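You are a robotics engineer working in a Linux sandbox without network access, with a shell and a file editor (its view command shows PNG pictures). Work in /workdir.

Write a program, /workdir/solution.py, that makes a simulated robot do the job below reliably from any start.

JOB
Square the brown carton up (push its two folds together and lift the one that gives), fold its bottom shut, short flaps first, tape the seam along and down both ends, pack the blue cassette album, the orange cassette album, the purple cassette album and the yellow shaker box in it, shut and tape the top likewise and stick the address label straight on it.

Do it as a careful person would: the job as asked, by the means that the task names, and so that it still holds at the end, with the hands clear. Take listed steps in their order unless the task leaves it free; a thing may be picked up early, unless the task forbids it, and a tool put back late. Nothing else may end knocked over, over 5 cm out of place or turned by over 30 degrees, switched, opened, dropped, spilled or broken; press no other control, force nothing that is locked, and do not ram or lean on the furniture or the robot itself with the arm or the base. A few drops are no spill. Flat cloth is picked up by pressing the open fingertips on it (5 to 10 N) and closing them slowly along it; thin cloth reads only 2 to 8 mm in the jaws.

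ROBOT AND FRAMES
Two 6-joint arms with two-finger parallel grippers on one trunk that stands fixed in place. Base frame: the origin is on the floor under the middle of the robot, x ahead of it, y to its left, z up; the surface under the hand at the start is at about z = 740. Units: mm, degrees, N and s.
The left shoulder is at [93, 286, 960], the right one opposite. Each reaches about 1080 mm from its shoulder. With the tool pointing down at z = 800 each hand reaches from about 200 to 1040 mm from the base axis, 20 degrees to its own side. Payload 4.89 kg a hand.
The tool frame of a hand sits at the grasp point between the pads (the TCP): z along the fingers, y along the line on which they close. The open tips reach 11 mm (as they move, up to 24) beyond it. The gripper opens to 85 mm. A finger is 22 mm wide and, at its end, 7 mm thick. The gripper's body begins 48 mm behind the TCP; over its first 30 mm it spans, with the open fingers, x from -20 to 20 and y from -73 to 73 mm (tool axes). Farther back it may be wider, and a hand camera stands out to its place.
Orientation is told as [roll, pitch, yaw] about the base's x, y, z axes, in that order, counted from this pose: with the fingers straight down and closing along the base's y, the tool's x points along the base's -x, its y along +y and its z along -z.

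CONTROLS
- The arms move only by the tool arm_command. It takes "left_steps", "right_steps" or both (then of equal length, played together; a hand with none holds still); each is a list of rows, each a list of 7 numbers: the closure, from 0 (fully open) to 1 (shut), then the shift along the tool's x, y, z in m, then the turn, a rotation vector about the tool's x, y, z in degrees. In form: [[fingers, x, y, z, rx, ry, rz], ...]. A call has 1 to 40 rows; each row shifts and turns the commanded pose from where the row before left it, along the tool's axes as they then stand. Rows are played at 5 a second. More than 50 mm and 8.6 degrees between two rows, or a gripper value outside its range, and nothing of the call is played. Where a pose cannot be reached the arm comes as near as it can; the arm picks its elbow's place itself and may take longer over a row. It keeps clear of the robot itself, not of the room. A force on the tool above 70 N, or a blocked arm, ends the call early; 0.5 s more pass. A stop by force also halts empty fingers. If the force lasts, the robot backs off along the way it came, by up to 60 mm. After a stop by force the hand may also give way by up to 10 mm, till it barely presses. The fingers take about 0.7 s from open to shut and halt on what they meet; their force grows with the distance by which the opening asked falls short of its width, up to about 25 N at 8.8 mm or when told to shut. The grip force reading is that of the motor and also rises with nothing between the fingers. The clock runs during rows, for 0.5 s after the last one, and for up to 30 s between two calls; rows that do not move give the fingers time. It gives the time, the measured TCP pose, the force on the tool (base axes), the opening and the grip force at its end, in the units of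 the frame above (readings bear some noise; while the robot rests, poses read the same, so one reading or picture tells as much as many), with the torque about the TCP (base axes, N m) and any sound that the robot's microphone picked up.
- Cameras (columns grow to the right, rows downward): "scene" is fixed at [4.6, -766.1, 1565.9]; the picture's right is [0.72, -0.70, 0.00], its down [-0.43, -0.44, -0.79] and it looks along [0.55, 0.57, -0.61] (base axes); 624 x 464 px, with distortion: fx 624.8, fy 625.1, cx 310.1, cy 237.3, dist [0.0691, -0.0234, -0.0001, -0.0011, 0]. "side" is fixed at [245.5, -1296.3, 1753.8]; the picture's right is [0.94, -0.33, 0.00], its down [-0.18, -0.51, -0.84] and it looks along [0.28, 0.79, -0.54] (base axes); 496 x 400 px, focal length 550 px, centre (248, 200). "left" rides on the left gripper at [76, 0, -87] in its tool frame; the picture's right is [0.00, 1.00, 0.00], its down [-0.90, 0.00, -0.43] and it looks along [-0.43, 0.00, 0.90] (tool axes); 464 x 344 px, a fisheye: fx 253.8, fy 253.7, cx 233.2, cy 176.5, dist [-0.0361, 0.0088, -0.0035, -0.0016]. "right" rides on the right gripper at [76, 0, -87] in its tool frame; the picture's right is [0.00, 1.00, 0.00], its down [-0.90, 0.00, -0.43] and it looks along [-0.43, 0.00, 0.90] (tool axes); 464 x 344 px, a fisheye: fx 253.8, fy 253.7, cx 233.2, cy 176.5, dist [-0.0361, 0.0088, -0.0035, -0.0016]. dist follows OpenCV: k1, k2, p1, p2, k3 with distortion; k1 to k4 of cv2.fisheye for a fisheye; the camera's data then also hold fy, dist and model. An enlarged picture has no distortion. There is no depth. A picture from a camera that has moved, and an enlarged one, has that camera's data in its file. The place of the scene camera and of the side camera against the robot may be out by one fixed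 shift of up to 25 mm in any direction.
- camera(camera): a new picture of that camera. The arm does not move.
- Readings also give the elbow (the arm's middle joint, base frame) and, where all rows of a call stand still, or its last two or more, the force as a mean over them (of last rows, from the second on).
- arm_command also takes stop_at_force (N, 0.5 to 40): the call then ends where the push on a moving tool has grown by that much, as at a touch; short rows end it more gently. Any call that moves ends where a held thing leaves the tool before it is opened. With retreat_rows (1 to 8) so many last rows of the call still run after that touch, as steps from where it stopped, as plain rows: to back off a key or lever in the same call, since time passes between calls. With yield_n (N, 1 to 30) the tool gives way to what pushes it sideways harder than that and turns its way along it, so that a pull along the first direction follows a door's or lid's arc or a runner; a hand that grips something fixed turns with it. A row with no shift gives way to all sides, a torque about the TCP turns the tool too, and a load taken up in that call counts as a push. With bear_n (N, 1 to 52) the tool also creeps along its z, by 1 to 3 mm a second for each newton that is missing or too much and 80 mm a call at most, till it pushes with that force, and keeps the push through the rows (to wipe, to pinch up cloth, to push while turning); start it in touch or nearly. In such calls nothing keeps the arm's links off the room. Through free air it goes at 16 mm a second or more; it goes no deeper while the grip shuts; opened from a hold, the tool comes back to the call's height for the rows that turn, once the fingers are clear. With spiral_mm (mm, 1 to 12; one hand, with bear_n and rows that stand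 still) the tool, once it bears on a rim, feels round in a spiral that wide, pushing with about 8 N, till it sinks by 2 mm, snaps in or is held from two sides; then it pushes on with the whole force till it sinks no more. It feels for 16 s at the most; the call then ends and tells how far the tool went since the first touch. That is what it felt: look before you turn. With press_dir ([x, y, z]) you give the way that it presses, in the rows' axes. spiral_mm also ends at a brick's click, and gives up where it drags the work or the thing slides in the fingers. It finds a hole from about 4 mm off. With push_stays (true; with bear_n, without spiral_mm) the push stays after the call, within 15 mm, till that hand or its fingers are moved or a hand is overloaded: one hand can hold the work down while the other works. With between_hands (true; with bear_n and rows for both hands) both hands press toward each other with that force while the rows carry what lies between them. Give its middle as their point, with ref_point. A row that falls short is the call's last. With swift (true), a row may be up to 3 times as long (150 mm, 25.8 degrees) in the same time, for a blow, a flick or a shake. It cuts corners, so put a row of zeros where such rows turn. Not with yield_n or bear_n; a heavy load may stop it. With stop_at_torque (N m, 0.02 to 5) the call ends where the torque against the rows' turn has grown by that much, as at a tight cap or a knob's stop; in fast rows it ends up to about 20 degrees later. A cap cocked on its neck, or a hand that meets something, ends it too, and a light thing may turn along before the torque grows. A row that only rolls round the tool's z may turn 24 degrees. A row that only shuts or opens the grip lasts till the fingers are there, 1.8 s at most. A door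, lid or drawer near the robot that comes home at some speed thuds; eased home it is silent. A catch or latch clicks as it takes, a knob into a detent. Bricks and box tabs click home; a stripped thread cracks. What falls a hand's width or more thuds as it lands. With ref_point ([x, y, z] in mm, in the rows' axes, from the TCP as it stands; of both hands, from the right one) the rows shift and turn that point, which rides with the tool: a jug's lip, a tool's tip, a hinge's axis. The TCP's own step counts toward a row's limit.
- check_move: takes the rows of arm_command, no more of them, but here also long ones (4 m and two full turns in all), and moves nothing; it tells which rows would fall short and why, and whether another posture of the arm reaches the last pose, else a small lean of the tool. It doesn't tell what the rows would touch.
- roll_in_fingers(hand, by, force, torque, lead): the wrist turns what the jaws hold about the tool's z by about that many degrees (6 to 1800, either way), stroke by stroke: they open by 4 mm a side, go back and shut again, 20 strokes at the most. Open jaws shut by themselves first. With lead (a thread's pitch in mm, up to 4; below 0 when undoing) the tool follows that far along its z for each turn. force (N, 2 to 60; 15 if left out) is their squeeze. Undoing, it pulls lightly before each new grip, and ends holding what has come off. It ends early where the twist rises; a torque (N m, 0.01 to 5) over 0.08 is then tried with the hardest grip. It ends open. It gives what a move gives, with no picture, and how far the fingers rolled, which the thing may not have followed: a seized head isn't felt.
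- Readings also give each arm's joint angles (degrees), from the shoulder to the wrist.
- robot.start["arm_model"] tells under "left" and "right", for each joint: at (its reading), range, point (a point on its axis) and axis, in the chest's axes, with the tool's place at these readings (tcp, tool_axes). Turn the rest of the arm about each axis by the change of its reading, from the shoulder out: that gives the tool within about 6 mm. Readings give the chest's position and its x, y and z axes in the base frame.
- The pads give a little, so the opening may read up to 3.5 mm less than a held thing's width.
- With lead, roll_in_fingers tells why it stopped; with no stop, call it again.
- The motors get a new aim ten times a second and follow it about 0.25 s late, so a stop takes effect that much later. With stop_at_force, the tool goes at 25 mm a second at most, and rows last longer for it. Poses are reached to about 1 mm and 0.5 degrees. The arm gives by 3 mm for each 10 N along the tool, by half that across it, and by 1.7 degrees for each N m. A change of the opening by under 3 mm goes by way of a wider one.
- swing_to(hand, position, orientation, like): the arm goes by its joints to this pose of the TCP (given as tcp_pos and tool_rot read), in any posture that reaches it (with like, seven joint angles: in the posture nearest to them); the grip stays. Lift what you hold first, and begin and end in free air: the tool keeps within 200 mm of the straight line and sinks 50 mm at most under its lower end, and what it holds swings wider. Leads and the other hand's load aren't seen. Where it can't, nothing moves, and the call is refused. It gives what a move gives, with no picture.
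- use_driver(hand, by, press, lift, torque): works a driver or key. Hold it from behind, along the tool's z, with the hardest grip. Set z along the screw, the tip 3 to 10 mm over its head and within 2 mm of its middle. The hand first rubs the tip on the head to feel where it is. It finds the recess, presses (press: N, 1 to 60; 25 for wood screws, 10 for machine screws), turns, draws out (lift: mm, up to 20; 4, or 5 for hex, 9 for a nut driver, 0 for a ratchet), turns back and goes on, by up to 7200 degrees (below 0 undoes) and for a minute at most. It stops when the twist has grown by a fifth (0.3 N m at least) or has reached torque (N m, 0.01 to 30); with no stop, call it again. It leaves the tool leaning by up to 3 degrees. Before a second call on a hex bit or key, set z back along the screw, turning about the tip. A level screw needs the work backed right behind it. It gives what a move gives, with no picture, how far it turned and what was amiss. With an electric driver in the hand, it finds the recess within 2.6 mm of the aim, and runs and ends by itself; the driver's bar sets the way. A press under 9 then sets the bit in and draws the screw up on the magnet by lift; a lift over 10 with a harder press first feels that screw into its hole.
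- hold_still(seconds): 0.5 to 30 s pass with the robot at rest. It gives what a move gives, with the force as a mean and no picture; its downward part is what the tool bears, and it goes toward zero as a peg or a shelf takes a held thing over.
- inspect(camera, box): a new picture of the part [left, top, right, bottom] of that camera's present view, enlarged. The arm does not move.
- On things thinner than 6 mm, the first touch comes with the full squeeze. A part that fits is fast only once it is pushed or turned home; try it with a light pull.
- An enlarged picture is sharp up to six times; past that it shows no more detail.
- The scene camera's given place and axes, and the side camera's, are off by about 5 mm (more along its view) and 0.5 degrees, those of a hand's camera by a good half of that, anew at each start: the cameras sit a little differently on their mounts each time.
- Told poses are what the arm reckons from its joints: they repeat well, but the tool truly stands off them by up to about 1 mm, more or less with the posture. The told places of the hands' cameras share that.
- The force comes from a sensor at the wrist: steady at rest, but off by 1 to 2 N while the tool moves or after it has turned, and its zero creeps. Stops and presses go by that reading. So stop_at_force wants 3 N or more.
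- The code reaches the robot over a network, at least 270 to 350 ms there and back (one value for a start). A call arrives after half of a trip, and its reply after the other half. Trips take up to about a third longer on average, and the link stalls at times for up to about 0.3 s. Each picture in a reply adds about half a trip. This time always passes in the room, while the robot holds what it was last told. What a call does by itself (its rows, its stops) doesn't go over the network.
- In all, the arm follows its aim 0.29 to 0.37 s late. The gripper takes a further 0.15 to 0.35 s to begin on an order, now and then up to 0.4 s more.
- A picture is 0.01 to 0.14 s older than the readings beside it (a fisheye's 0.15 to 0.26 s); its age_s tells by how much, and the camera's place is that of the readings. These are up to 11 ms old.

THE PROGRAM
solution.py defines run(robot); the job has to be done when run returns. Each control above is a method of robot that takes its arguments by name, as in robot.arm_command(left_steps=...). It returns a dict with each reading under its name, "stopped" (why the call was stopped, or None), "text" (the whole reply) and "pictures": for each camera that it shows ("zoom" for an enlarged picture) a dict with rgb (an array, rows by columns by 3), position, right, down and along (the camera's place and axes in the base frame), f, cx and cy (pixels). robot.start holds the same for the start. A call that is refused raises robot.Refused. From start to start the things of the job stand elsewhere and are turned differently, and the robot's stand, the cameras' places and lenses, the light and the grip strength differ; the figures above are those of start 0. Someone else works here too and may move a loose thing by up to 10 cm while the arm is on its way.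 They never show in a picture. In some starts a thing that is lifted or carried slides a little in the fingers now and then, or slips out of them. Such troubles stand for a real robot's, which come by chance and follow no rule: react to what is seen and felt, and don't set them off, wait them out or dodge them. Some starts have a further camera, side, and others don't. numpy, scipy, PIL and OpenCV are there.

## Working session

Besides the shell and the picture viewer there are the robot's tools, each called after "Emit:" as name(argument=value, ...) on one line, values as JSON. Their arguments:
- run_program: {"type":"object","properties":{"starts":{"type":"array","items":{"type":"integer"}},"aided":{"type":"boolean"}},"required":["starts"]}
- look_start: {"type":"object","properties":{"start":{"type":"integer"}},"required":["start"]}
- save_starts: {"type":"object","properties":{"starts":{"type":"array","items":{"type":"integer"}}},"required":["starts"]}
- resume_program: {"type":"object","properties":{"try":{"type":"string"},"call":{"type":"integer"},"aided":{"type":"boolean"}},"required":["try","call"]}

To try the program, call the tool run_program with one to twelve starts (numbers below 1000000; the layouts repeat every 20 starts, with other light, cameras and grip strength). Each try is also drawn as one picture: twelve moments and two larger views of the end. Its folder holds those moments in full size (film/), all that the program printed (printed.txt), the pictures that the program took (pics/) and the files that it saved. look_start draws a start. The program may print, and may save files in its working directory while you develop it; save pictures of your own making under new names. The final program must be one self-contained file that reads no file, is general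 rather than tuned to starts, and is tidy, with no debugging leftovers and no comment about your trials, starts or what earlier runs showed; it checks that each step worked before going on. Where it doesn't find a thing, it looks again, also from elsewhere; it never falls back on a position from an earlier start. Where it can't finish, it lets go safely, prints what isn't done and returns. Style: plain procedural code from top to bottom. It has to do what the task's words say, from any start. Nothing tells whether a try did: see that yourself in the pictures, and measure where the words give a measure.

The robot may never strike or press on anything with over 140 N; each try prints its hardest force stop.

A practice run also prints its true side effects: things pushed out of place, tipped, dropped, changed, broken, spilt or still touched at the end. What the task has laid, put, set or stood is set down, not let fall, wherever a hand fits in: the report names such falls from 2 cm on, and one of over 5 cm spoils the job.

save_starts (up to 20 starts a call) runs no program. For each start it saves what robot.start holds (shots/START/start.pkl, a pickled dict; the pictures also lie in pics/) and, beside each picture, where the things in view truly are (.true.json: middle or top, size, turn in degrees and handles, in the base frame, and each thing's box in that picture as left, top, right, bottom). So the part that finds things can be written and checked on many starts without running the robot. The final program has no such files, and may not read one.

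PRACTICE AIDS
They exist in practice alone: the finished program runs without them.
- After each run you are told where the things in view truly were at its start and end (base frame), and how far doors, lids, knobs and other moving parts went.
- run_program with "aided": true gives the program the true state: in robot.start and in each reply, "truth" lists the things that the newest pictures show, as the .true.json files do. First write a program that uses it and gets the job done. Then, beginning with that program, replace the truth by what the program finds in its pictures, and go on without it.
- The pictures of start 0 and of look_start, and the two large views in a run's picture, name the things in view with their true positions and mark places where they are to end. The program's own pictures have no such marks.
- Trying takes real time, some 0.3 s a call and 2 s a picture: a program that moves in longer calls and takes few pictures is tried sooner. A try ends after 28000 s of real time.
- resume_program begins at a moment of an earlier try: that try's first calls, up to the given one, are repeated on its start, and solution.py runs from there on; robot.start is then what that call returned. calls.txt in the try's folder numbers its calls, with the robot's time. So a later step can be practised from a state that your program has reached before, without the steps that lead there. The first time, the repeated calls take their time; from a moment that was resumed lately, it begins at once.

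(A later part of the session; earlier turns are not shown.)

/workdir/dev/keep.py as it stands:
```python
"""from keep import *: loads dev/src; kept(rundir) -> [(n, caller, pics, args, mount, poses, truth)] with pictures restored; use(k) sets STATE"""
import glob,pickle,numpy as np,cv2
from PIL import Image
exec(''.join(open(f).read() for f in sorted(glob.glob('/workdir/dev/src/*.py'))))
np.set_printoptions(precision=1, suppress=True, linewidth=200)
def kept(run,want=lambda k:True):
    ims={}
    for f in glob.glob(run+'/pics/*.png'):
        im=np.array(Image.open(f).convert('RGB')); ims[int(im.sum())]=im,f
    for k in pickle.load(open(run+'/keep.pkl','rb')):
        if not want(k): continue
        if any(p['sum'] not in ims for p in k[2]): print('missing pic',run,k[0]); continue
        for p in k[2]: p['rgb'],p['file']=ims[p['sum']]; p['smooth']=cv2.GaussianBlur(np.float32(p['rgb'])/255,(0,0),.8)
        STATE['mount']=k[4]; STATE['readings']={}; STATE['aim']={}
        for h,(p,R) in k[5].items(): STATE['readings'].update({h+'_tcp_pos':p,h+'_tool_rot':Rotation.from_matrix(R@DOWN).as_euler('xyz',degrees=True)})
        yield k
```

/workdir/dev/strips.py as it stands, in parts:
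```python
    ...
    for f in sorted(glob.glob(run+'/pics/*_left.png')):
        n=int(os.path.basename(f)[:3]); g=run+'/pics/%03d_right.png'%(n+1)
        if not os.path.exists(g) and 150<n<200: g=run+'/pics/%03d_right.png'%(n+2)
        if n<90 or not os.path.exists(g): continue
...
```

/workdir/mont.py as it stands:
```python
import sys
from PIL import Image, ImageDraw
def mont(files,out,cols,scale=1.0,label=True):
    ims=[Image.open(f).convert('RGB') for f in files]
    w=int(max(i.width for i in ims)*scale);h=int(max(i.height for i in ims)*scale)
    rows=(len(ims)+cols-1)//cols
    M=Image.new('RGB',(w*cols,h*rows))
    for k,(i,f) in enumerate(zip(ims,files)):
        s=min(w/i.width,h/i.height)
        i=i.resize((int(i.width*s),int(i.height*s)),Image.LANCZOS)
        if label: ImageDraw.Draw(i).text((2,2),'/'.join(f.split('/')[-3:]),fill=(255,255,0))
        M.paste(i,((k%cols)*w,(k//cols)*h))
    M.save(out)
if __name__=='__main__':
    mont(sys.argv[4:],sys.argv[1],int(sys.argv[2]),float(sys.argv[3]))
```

View /tmp/ends.png

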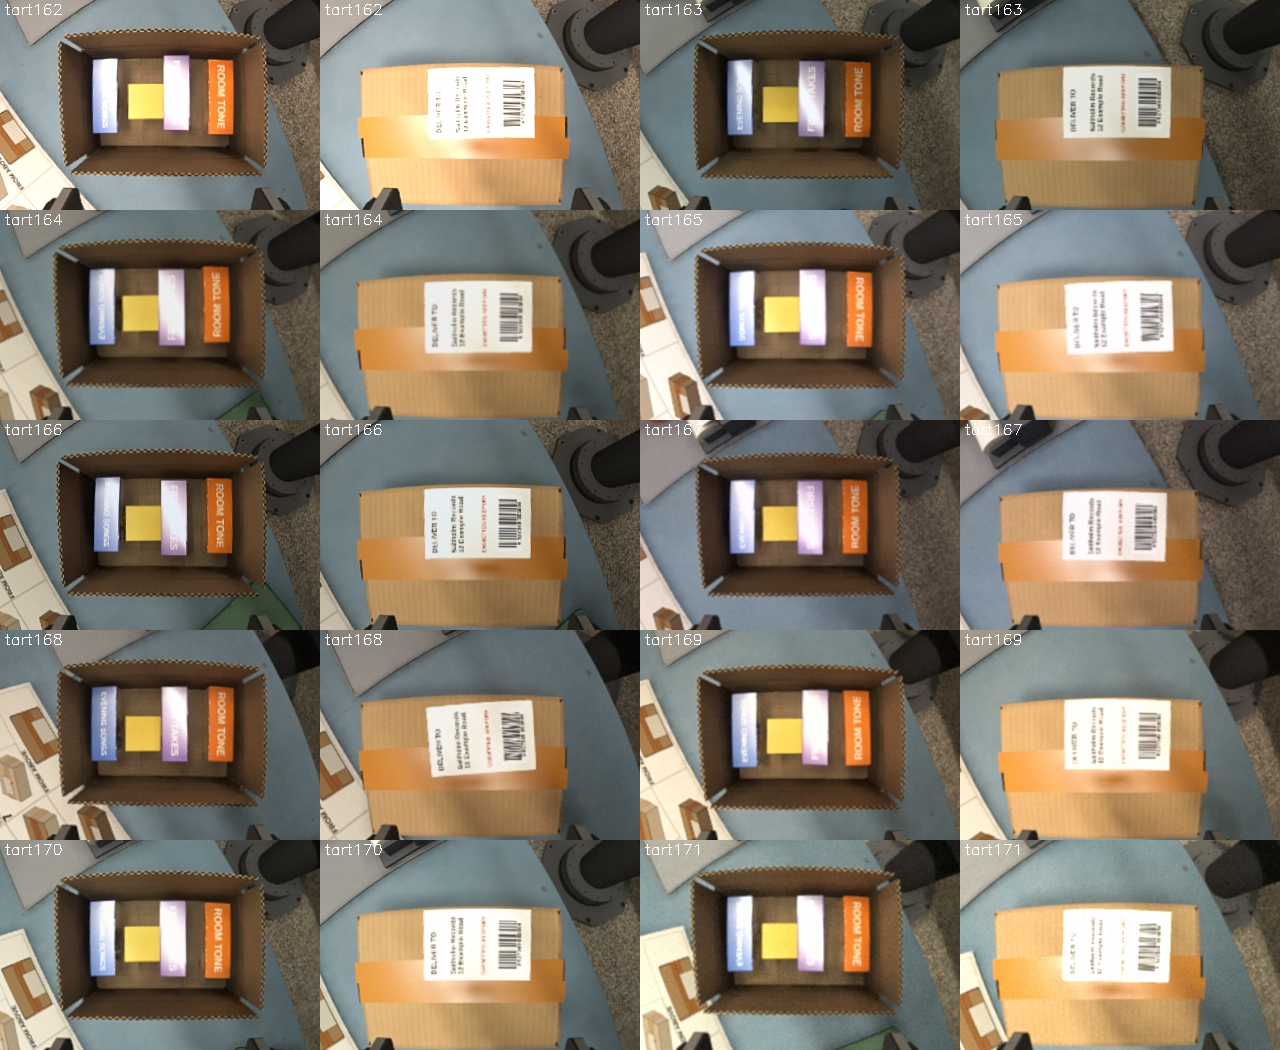

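View /tmp/m.png

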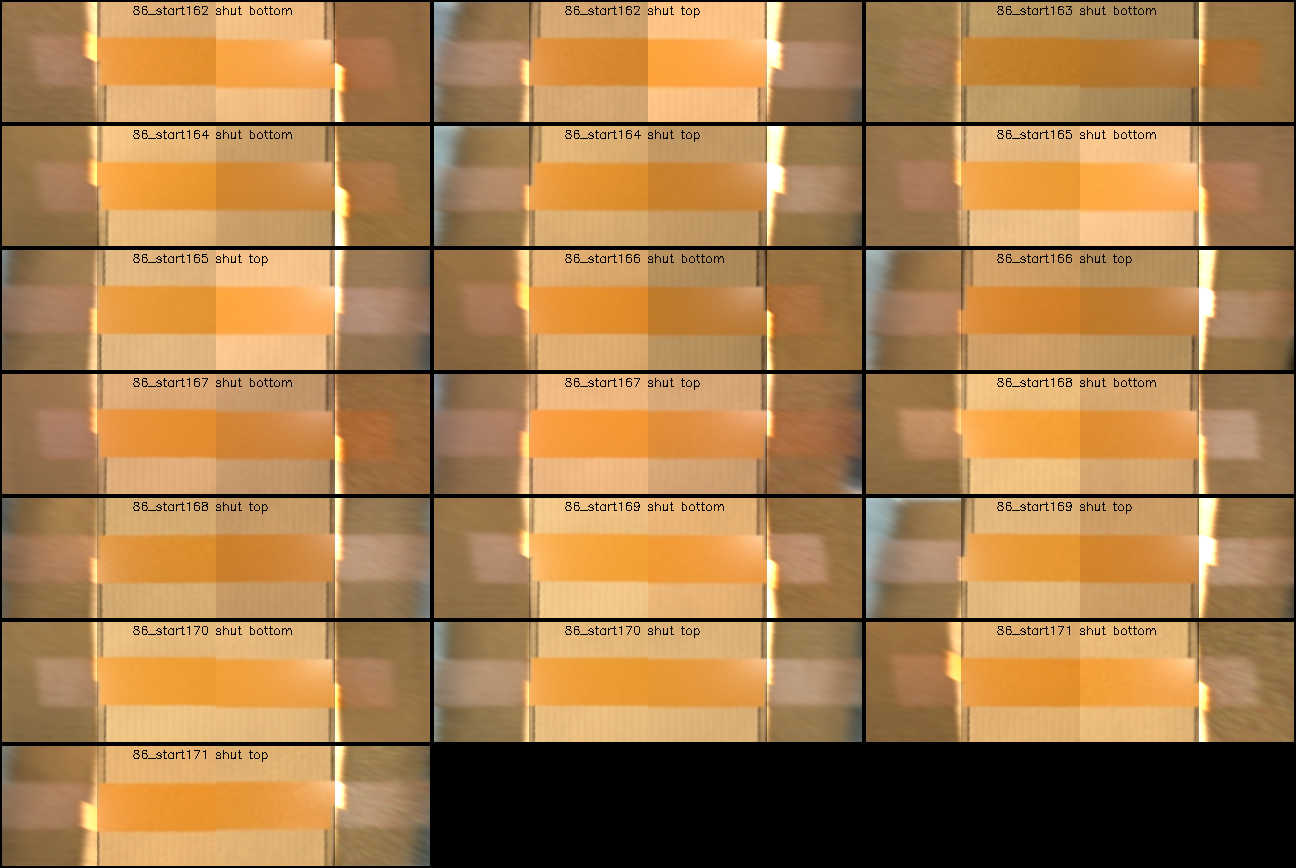

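```bash
cd /workdir && for s in 163 164 166 168 169; do echo "$s: $(ls runs/086_start$s/pics | grep 't.png' | tail -n +13 | sed 's/_left.png/L/;s/_right.png/R/' | tr '\n' ' ')"; done; cat dev/src/4_square.py; sed -n 1,70p dev/src/5_flaps.py | grep -n "def " 
```

```text
163: 028L 029R 044L 045R 061L 062R 079L 093L 110R 113R 116R 123R 133R 145R 153R 166R 172L 173R 178L 190L 194L 197L 212L 213L 216L 220L 234L 235L 238L 242L 256L 257L 260L 264L 278L 279L 283L 297R 300R 303R 309R 315R 329R 338R 350R 356L 358R 362L 366R 368R 377L 382L 409L 412L 
164: 028L 029R 044L 045R 059L 060R 076L 077R 094L 108L 125R 129R 131R 138R 145R 158R 167R 180R 186L 187R 192L 204L 208L 211L 226L 227L 230L 233L 247L 248L 251L 254L 257L 272L 273L 276L 279L 293L 294L 299L 314R 317R 319R 326R 332R 345R 353R 365R 371L 372R 376L 380R 383R 387R 396L 402L 406L 410L 433L 436L 
166: 028L 029R 044L 045R 059L 060R 076L 077R 094L 108L 125R 129R 132R 139R 145R 161R 170R 184R 190L 191R 196L 208L 212L 215L 230L 231L 234L 237L 252L 253L 256L 259L 273L 274L 278L 281L 295L 296L 300L 317R 320R 322R 328R 335R 349R 358R 369R 376L 377R 381L 385R 387R 392R 401L 407L 434L 437L 
168: 028L 029R 045L 046R 060L 061R 077L 078R 095L 109L 126R 130R 132R 139R 146R 158R 166R 180R 186L 187R 192L 204L 208L 211L 226L 227L 230L 233L 247L 248L 252L 255L 269L 270L 273L 277L 291L 292L 296L 310R 313R 316R 322R 329R 342R 350R 362R 368L 369R 374L 378R 380R 384R 394L 399L 403L 429L 432L 
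169: 029L 030R 046L 047R 066L 080L 099R 102R 105R 112R 118R 131R 140R 155R 162L 163R 167L 180L 183L 187L 200L 201L 204L 208L 222L 223L 226L 230L 237L 238L 242L 245L 259L 260L 263L 267L 281L 282L 286L 301R 305R 307R 313R 320R 332R 341R 352R 359L 360R 364L 368R 370R 379L 384L 410L 413L 
# ---------------------------------------------------------------- squaring the carton up

SPRUNG = 62  # the angle to which the opened carton springs back


def roomy_place(carton, label, bench):
    """The nearest place for the flat carton at which the fingers fit in beside both folds."""
    middles = level_grid(carton[0], 102, 3).reshape(-1, 1, 3)
    card = np.vstack([rectangle(382, 290, sides=(X, -X)), rectangle(386, 280, sides=(Y, -Y))])[:, :3]
    fingers = rectangle(2 * FOLD + 44, 86, (4, 0, 0), (X, -X))[:, :3]
    feeder = label[0] + rectangle(52, 120)[:, :3] @ rot(Z, yaw_of(label[1])).T
    yaw, ahead = yaw_of(carton[1]), middles[:, 0, 0]
    best = (-np.inf, carton)
    for turn in range(-24, 25, 2):
        axes = rot(Z, yaw + turn)
        for_card = np.minimum(room(bench, middles + card @ axes.T),
                              room(bench, (middles + carton[0]) / 2 + card @ rot(Z, yaw + turn / 2).T) + 3)
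        to_feeder = abs((feeder - middles) @ axes - X * (FOLD + 12))[..., :2] - vec(20, 62)
        for_hands = np.minimum(room(bench, middles + fingers @ axes.T), to_feeder.max(2).min(1))
        effort = 0.03 * np.linalg.norm(middles[:, 0] - carton[0], axis=1) + 0.04 * abs(turn)
        awkward = 0.04 * np.maximum(0, 510 - ahead) + max(0, abs(yaw + turn + 93) - 18) + 100 * (ahead < bench[2] + 85)
        for hand, offset in (("left", -68), ("right", 166)):  # the wrists, when the tube is taken by its flaps
            from_shoulder = middles[:, 0] + axes @ vec(offset, -310, 0) - SHOULDER[hand]
            awkward += 0.3 * np.maximum(0, 300 - np.linalg.norm(from_shoulder[:, :2], axis=1))
        score = np.minimum(for_hands, 9) + 2 * np.minimum(for_card, 2) - effort - 1.5 * (effort > 0) - awkward
        if score.max() > best[0]:
            best = (score.max(), (middles[score.argmax(), 0], axes[:, 0]))
    return best[1]


def find_flat(guess):
    """Looks down on both folds of the flat carton."""
    views = {hand: over(hand, viewpoint(hand, guess[0] - guess[1] * 170 * side, 290), BENCH + 150)
             for hand, side in SIDE.items()}
    place = locate(look(**views), "flat carton", guess)
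    if place:
        return place
    travel(right=aside("right"))
    return find("left", "flat carton", guess, 380)


def slide_flat(carton, goal):
    """Slides the flat carton over the bench under the fingertips of both hands."""
    def hands(place, heights):
        return {hand: (at_height(place[0] - place[1] * 120 * side, heights[hand]), lean(-place[1] * side, 0), 0)
                for hand, side in SIDE.items()}

    above = hands(carton, dict.fromkeys(SIDE, BENCH + 45))
    travel(**{hand: over(hand, way, BENCH + 150) for hand, way in above.items()})
    move(**hands(carton, dict.fromkeys(SIDE, BENCH + 33)), mm=4)
    tare(*SIDE)
    move(**hands(carton, dict.fromkeys(SIDE, BENCH + 20)), mm=5)
    press(10, *SIDE)
    move(**hands(goal, {hand: aim(hand)[0][2] for hand in SIDE}), mm=6, deg=2)
    move(**hands(goal, dict.fromkeys(SIDE, BENCH + 60)), mm=20)


def fold_hands(carton, angle, squeeze):
    """The fingers at both folds when the carton has opened by an angle.

    The right fold rises first. Its fingers lean over it to bear on the upper layer: a push on the
    lower one holds the carton flat. Past 45 degrees the left fold rises too, so that the carton
    stands on one edge as a diamond and can be opened beyond square.
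    """
    middle, e = at_height(carton[0], BENCH), carton[1]
    short = np.interp(angle, [0, 45, 90, 140], [0, 45, 55, 78])
    long = angle - short
    middle = middle + e * 30 * min(angle - 2, 45) / 45
    half = FOLD - squeeze / 2 + CARD * sin(short)
    left = middle - e * (half - LENGTH * (1 - cos(long))) + Z * (4.5 + LENGTH * sin(long))
    right = middle + e * (half - WIDTH * (1 - cos(short))) + Z * (3.1 + WIDTH * sin(short))
    tilt_left = rot(across(e), -np.clip(short - 55, 0, 30))
    tilt_right = rot(across(e), np.clip(long - 52, 0, 30) - np.interp(angle, [15, 45], [15, 0]))
    return {"left": (left + tilt_left @ (18 * Z - 11 * e), tilt_left @ lean(-e, 0), closure(50)),
            "right": (right + tilt_right @ (14 * Z + 11 * e), tilt_right @ lean(e, 0), closure(50))}


def open_carton(carton):
    """Pushes the folds together and lifts the one that gives. False if they are not felt or do not give."""
    def squeeze():
        return (force("right") - force("left")) @ e / 2

    def lift_off(hands):
        move(**{hand: [(at_height(way[0], aim(hand)[0][2] + rise), None) for rise in (1, 130)]
                for hand, way in hands.items()})

    e = carton[1]
    # The left fingers come down aslant, which takes less room beside a tray's rim.
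    beside, aslant = fold_hands(carton, 2, -8), lean(-e, -35)
    corner = at_height(carton[0], BENCH + 4) - e * (FOLD + 7)
    beside["left"] = (corner - aslant @ vec(-11, 0, 21.5), aslant, closure(50))
    travel(**{hand: over(hand, shifted(way, Z * 25), BENCH + 150) for hand, way in beside.items()})
    if move(**beside, mm=4, stop_at_force=8):
        lift_off(beside)
        return False
    tare(*SIDE)
    carton = shifted(carton, e * 4)
    move(left=[shifted(beside["left"], e * 8), fold_hands(carton, 2, 0)["left"]], mm=3, deg=5)
    rising = [fold_hands(carton, *stage) for stage in ((2, 20), (4, 20), (7, 18), (10, 15), (15, 12), (20, 9), (30, 7))]
    move(**rising[0], mm=3)
    if squeeze() < 15:
        lift_off(fold_hands(carton, 2, 0))
        return False
    move(**both(rising[1:]), mm=10)
    if squeeze() > 21:
        move(**both(rising[::-1]), mm=10)
        lift_off(fold_hands(carton, 2, 0))
        return False
    stages = [(40, 5), (45, 5)] + [(angle, 3) for angle in (*range(50, 136, 5), 135, 135, 135, *range(130, 64, -5))]
    move(**both([fold_hands(carton, *stage) for stage in stages]), mm=10)
    move(**{hand: shifted(aim(hand), -e * 35 * side) for hand, side in SIDE.items()}, mm=5)
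    return True


def square_up(carton, label, bench):
    """Opens the flat carton into a tube that lies on its side. Gives the place of its upper wall."""
    slides = 0
    for _ in range(8):
        carton = find_flat(carton)
        goal = roomy_place(carton, label, bench)
        if slides < 2 and apart(goal, carton) + 130 * np.linalg.norm(goal[1] - carton[1]) > 4:
            slide_flat(carton, goal)
            carton, slides = goal, slides + 1
            continue
        slides = 0
        if open_carton(carton):
            view = viewpoint("left", at_height(carton[0], BENCH + WIDTH), 290, yaw_of(carton[1]) + 90)
            pics = look(left=over("left", view, CLEAR), right=aside("right"))
            if not locate(pics, "flat carton", carton, 80, 20):
                return (locate(pics[:1], "opened carton", carton, 80, 20)
                        or find("left", "opened carton", carton, 290, turn=40))
    raise RuntimeError("the carton would not open")


def work_place(bench):
    """Where the carton is to stand: aslant between the arms, as far from the other things as can be."""
    x = np.clip(bench[2] + 200, 550, 630)
    spots = np.array([[vec(x, y, BENCH)] for y in np.arange(0, 71 + (x - 550) / 4, 10)])
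    sides = np.array([vec(ahead, 150 * side, 0) for ahead in range(-100, 81, 20) for side in (-1, 1)])
    score = np.minimum(room(bench, spots + sides), 80) - 0.1 * abs(spots[:, 0, 1] - 40)
    return spots[score.argmax(), 0], heading(152)


def pinch_flaps():
    if not take(CARD, *SIDE):
        raise Slipped("the short flaps are not in the fingers")


def release_flaps():
    let_go(34, *SIDE)
    move(**{hand: shifted(aim(hand), Z * 80) for hand in SIDE})


def raise_tube(opened, spot):
    """Takes the tube by its short bottom flaps, stands it bottom up and sets its creases square."""
    e = opened[1]
    tilt = np.interp(spot[0], [510, 600], [28, 50])

    def hands(middle, turn, angle, grip_at=()):
        wall = -Y * cos(angle) + Z * sin(angle)
        R = frame(X * sin(tilt) - wall * cos(tilt), x=-X)
        return {hand: (middle + turn @ (Y * side * (LENGTH + CARD) / 2 - wall * 5 - X * 115), turn @ R) + grip_at
                for hand, side in SIDE.items()}

    middle = at_height(opened[0], BENCH + 73) - e * WIDTH / 2 * cos(SPRUNG)
    at_flaps = hands(middle, rot(Z, yaw_of(e) + 90), 76, (0.4,))
    travel(**{hand: over(hand, shifted(way, -way[1][:, 2] * 78), BENCH + 230) for hand, way in at_flaps.items()})
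    move(**at_flaps, mm=20)
    pinch_flaps()
    lifted, upright = at_height(spot, BENCH + 175), rot(Y, 90)
    move(**hands(at_height(middle, BENCH + 135), rot(Z, yaw_of(e) + 90), 76), mm=15)
    move(**both([hands(lifted, rot(Y, pitch), 90) for pitch in range(0, 91, 10)]), mm=25, deg=6)
    move(**both([hands(lifted, upright, angle) for angle in (120, 140, 155, 155, 155, 140, 120, 90)]), deg=6)
    move(**hands(at_height(spot, BENCH + 128), upright, 90), mm=10)
    release_flaps()


def stand_up(opened, spot):
    """Stands the tube on end. If the fingers miss or lose it, goes on from how it then lies or stands."""
    for _ in range(3):
        with suppress(Slipped):
            raise_tube(opened, spot)
            return spot, Y
        was_upright = aim("left")[0][2] > BENCH + 230
        clear_hands()
        if was_upright:
            with suppress(Missing):
                return find_carton("left", "open bottom", (spot, Y))
        opened = find("left", "opened carton", opened, 290, turn=60)
    raise RuntimeError("the carton could not be stood up")


def carry_by_flaps(carton, goal, rim):
    """Lifts the standing, open carton by its short flaps and sets it down at another place."""
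    def hands(share, height, closed):
        middle = at_height(carton[0] + (goal[0] - carton[0]) * share, rim + height)
        t = rot(Z, wrap(yaw_of(goal[1]) - yaw_of(carton[1])) * share) @ carton[1]
        return {hand: (middle + t * side * (LENGTH + CARD) / 2, frame(-Z, y=t), closed) for hand, side in SIDE.items()}

    travel(**{hand: over(hand, way, rim + 65) for hand, way in hands(0, 45, 0.5).items()})
    move(**hands(0, -9, 0.5), mm=15)
    pinch_flaps()
    move(**both([hands(share, 16, 1) for share in np.linspace(0, 1, 9)]), mm=20)
    move(**hands(1, -9, 1), mm=8)
    release_flaps()


10:def on_flap(hinge, out, R, tips):
12:    def waypoint(angle, radius, lift=0):
19:def hold_down(waypoint, newtons):
27:def hold_seam(carton):
40:def fold_flaps(carton):
70:def bring_to(spot, name, guess):
```

```bash
cd /workdir && R=runs/086_start; python3 mont.py /tmp/b.png 4 0.7 ${R}163/pics/356_left.png ${R}163/pics/358_right.png ${R}169/pics/359_left.png ${R}169/pics/360_right.png ${R}169/pics/226_left.png ${R}169/pics/230_left.png ${R}169/pics/238_left.png ${R}169/pics/242_left.png ${R}164/pics/028_left.png ${R}164/pics/044_left.png ${R}164/pics/059_left.png ${R}164/pics/076_left.png ${R}164/pics/251_left.png ${R}164/pics/254_left.png ${R}164/pics/257_left.png ${R}164/pics/273_left.png; grep -n camera ${R}169/calls.txt | sed -n 36,46p | tr '\n' ';'; sed -n 186,200p ${R}169/calls.txt | tr '\n' ';'; ls ${R}169/film; sed -i 's/and 150<n<200:/and (150<n<200 or 345<n<358):/' dev/strips.py; python3 dev/strips.py ${R}163
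```

```text
184:184 489.7 s camera;187:187 496.8 s camera;190:190 508.0 s camera;197:197 526.3 s camera;198:198 527.0 s camera;201:201 534.2 s camera;204:204 545.5 s camera;217:217 582.9 s camera;218:218 583.6 s camera;221:221 590.1 s camera;224:224 600.3 s camera;186 496.4 s hold_still;187 496.8 s camera;188 502.8 s arm_command;189 507.6 s arm_command;190 508.0 s camera;191 510.9 s arm_command;192 513.3 s arm_command;193 516.0 s arm_command;194 519.4 s arm_command;195 524.6 s arm_command;196 525.9 s hold_still;197 526.3 s camera;198 527.0 s camera;199 532.4 s arm_command;200 533.8 s hold_still;00_0s.png
01_37s.png
02_73s.png
03_109s.png
04_144s.png
05_212s.png
06_274s.png
07_393s.png
08_503s.png
09_705s.png
10_826s.png
11_958s.png
tart163 bot c 10 ends [60, 63]
tart163 top c 8 ends [90, 90]
```

View /tmp/b.png

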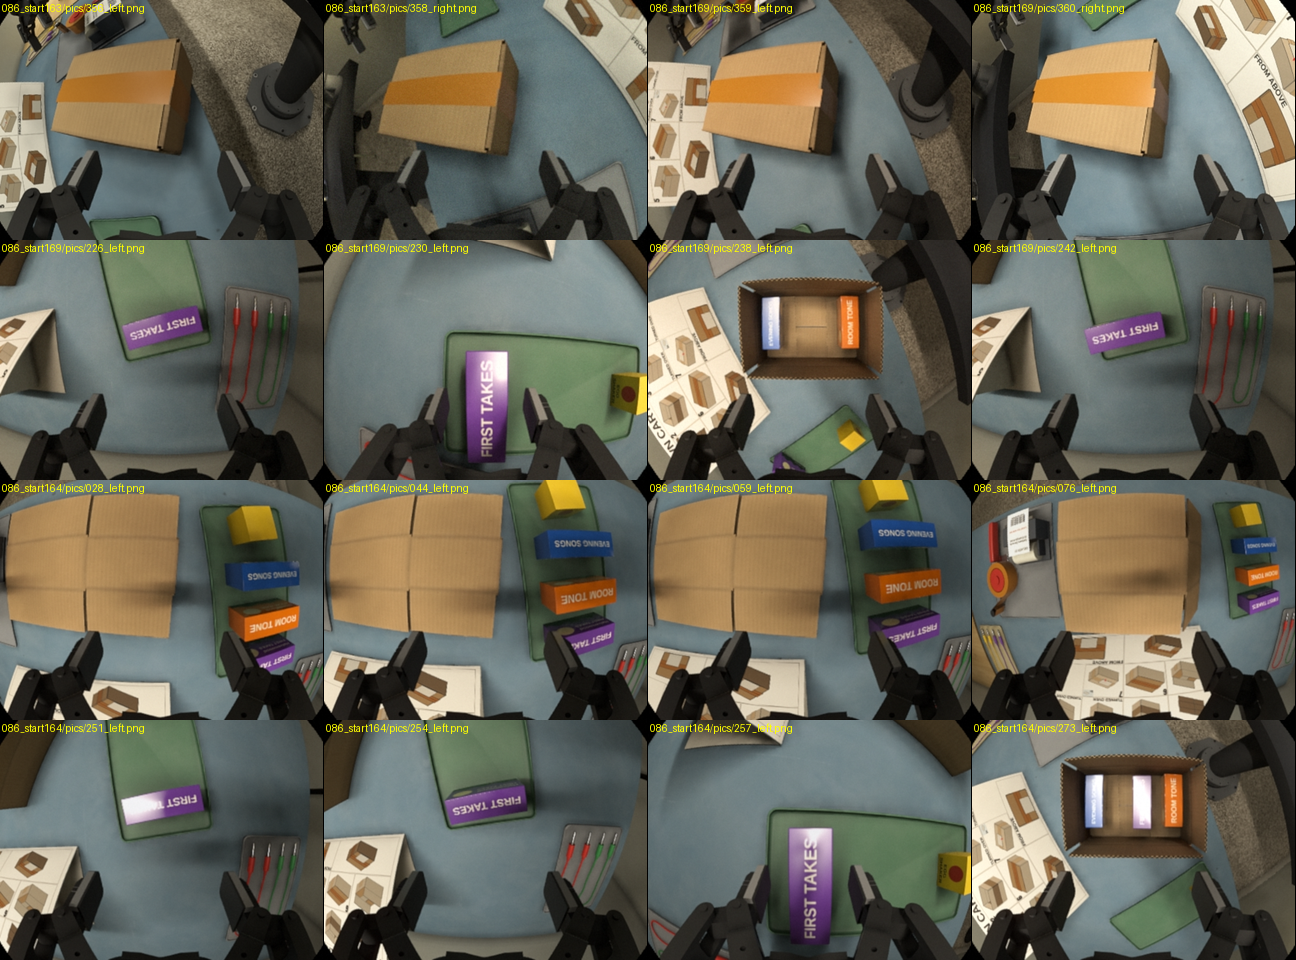

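```bash
cd /workdir && R=runs/086_start; python3 mont.py /tmp/b.png 4 0.6 ${R}166/pics/{028,044,059,076}_left.png ${R}168/pics/{028,045,060,077}_left.png; cmp solution.py dev/final_086.py && echo same; grep -n -i -E "truth|pickle|open\(|imwrite|imread|start [0-9]|trial|earlier run|debug|TODO" solution.py; grep -n "print(" solution.py; grep -n -E "^(import|from) " solution.py; python3 - <<'EOF'
import ast,re
s=open('/workdir/solution.py').read(); t=ast.parse(s)
names=[n.name for n in t.body if isinstance(n,(ast.FunctionDef,ast.ClassDef))]+[x.id for n in t.body if isinstance(n,ast.Assign) for g in n.targets for x in ast.walk(g) if isinstance(x,ast.Name)]
print('unused:',[n for n in names if len(re.findall(r'\b'+n+r'\b',s))<2])
EOF
```

```text
same
1448:        print(f"Stopped: {trouble}. Not done: {', '.join(to_do)}.")
1452:        print(f"The hands could not be taken clear: {trouble}.")
8:import re
9:from contextlib import suppress
11:import cv2
12:import numpy as np
13:from scipy.optimize import least_squares
14:from scipy.spatial.transform import Rotation
unused: ['run']
```

View /tmp/b.png

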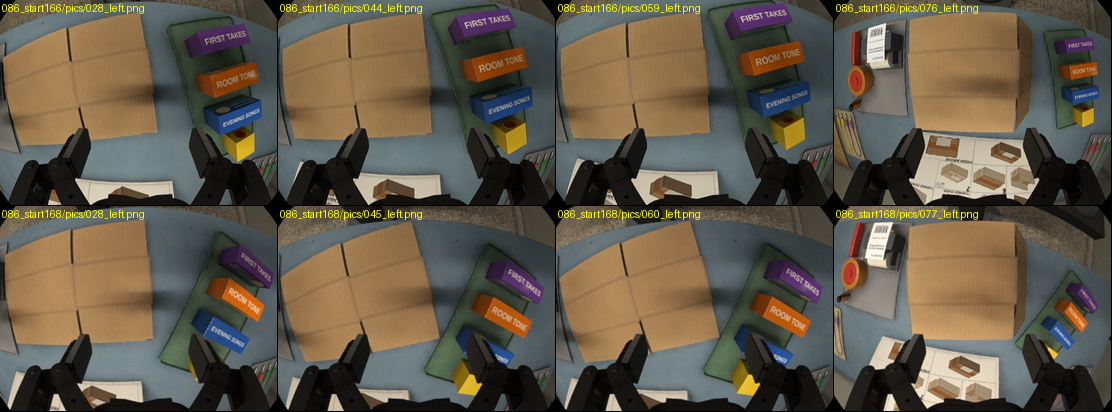

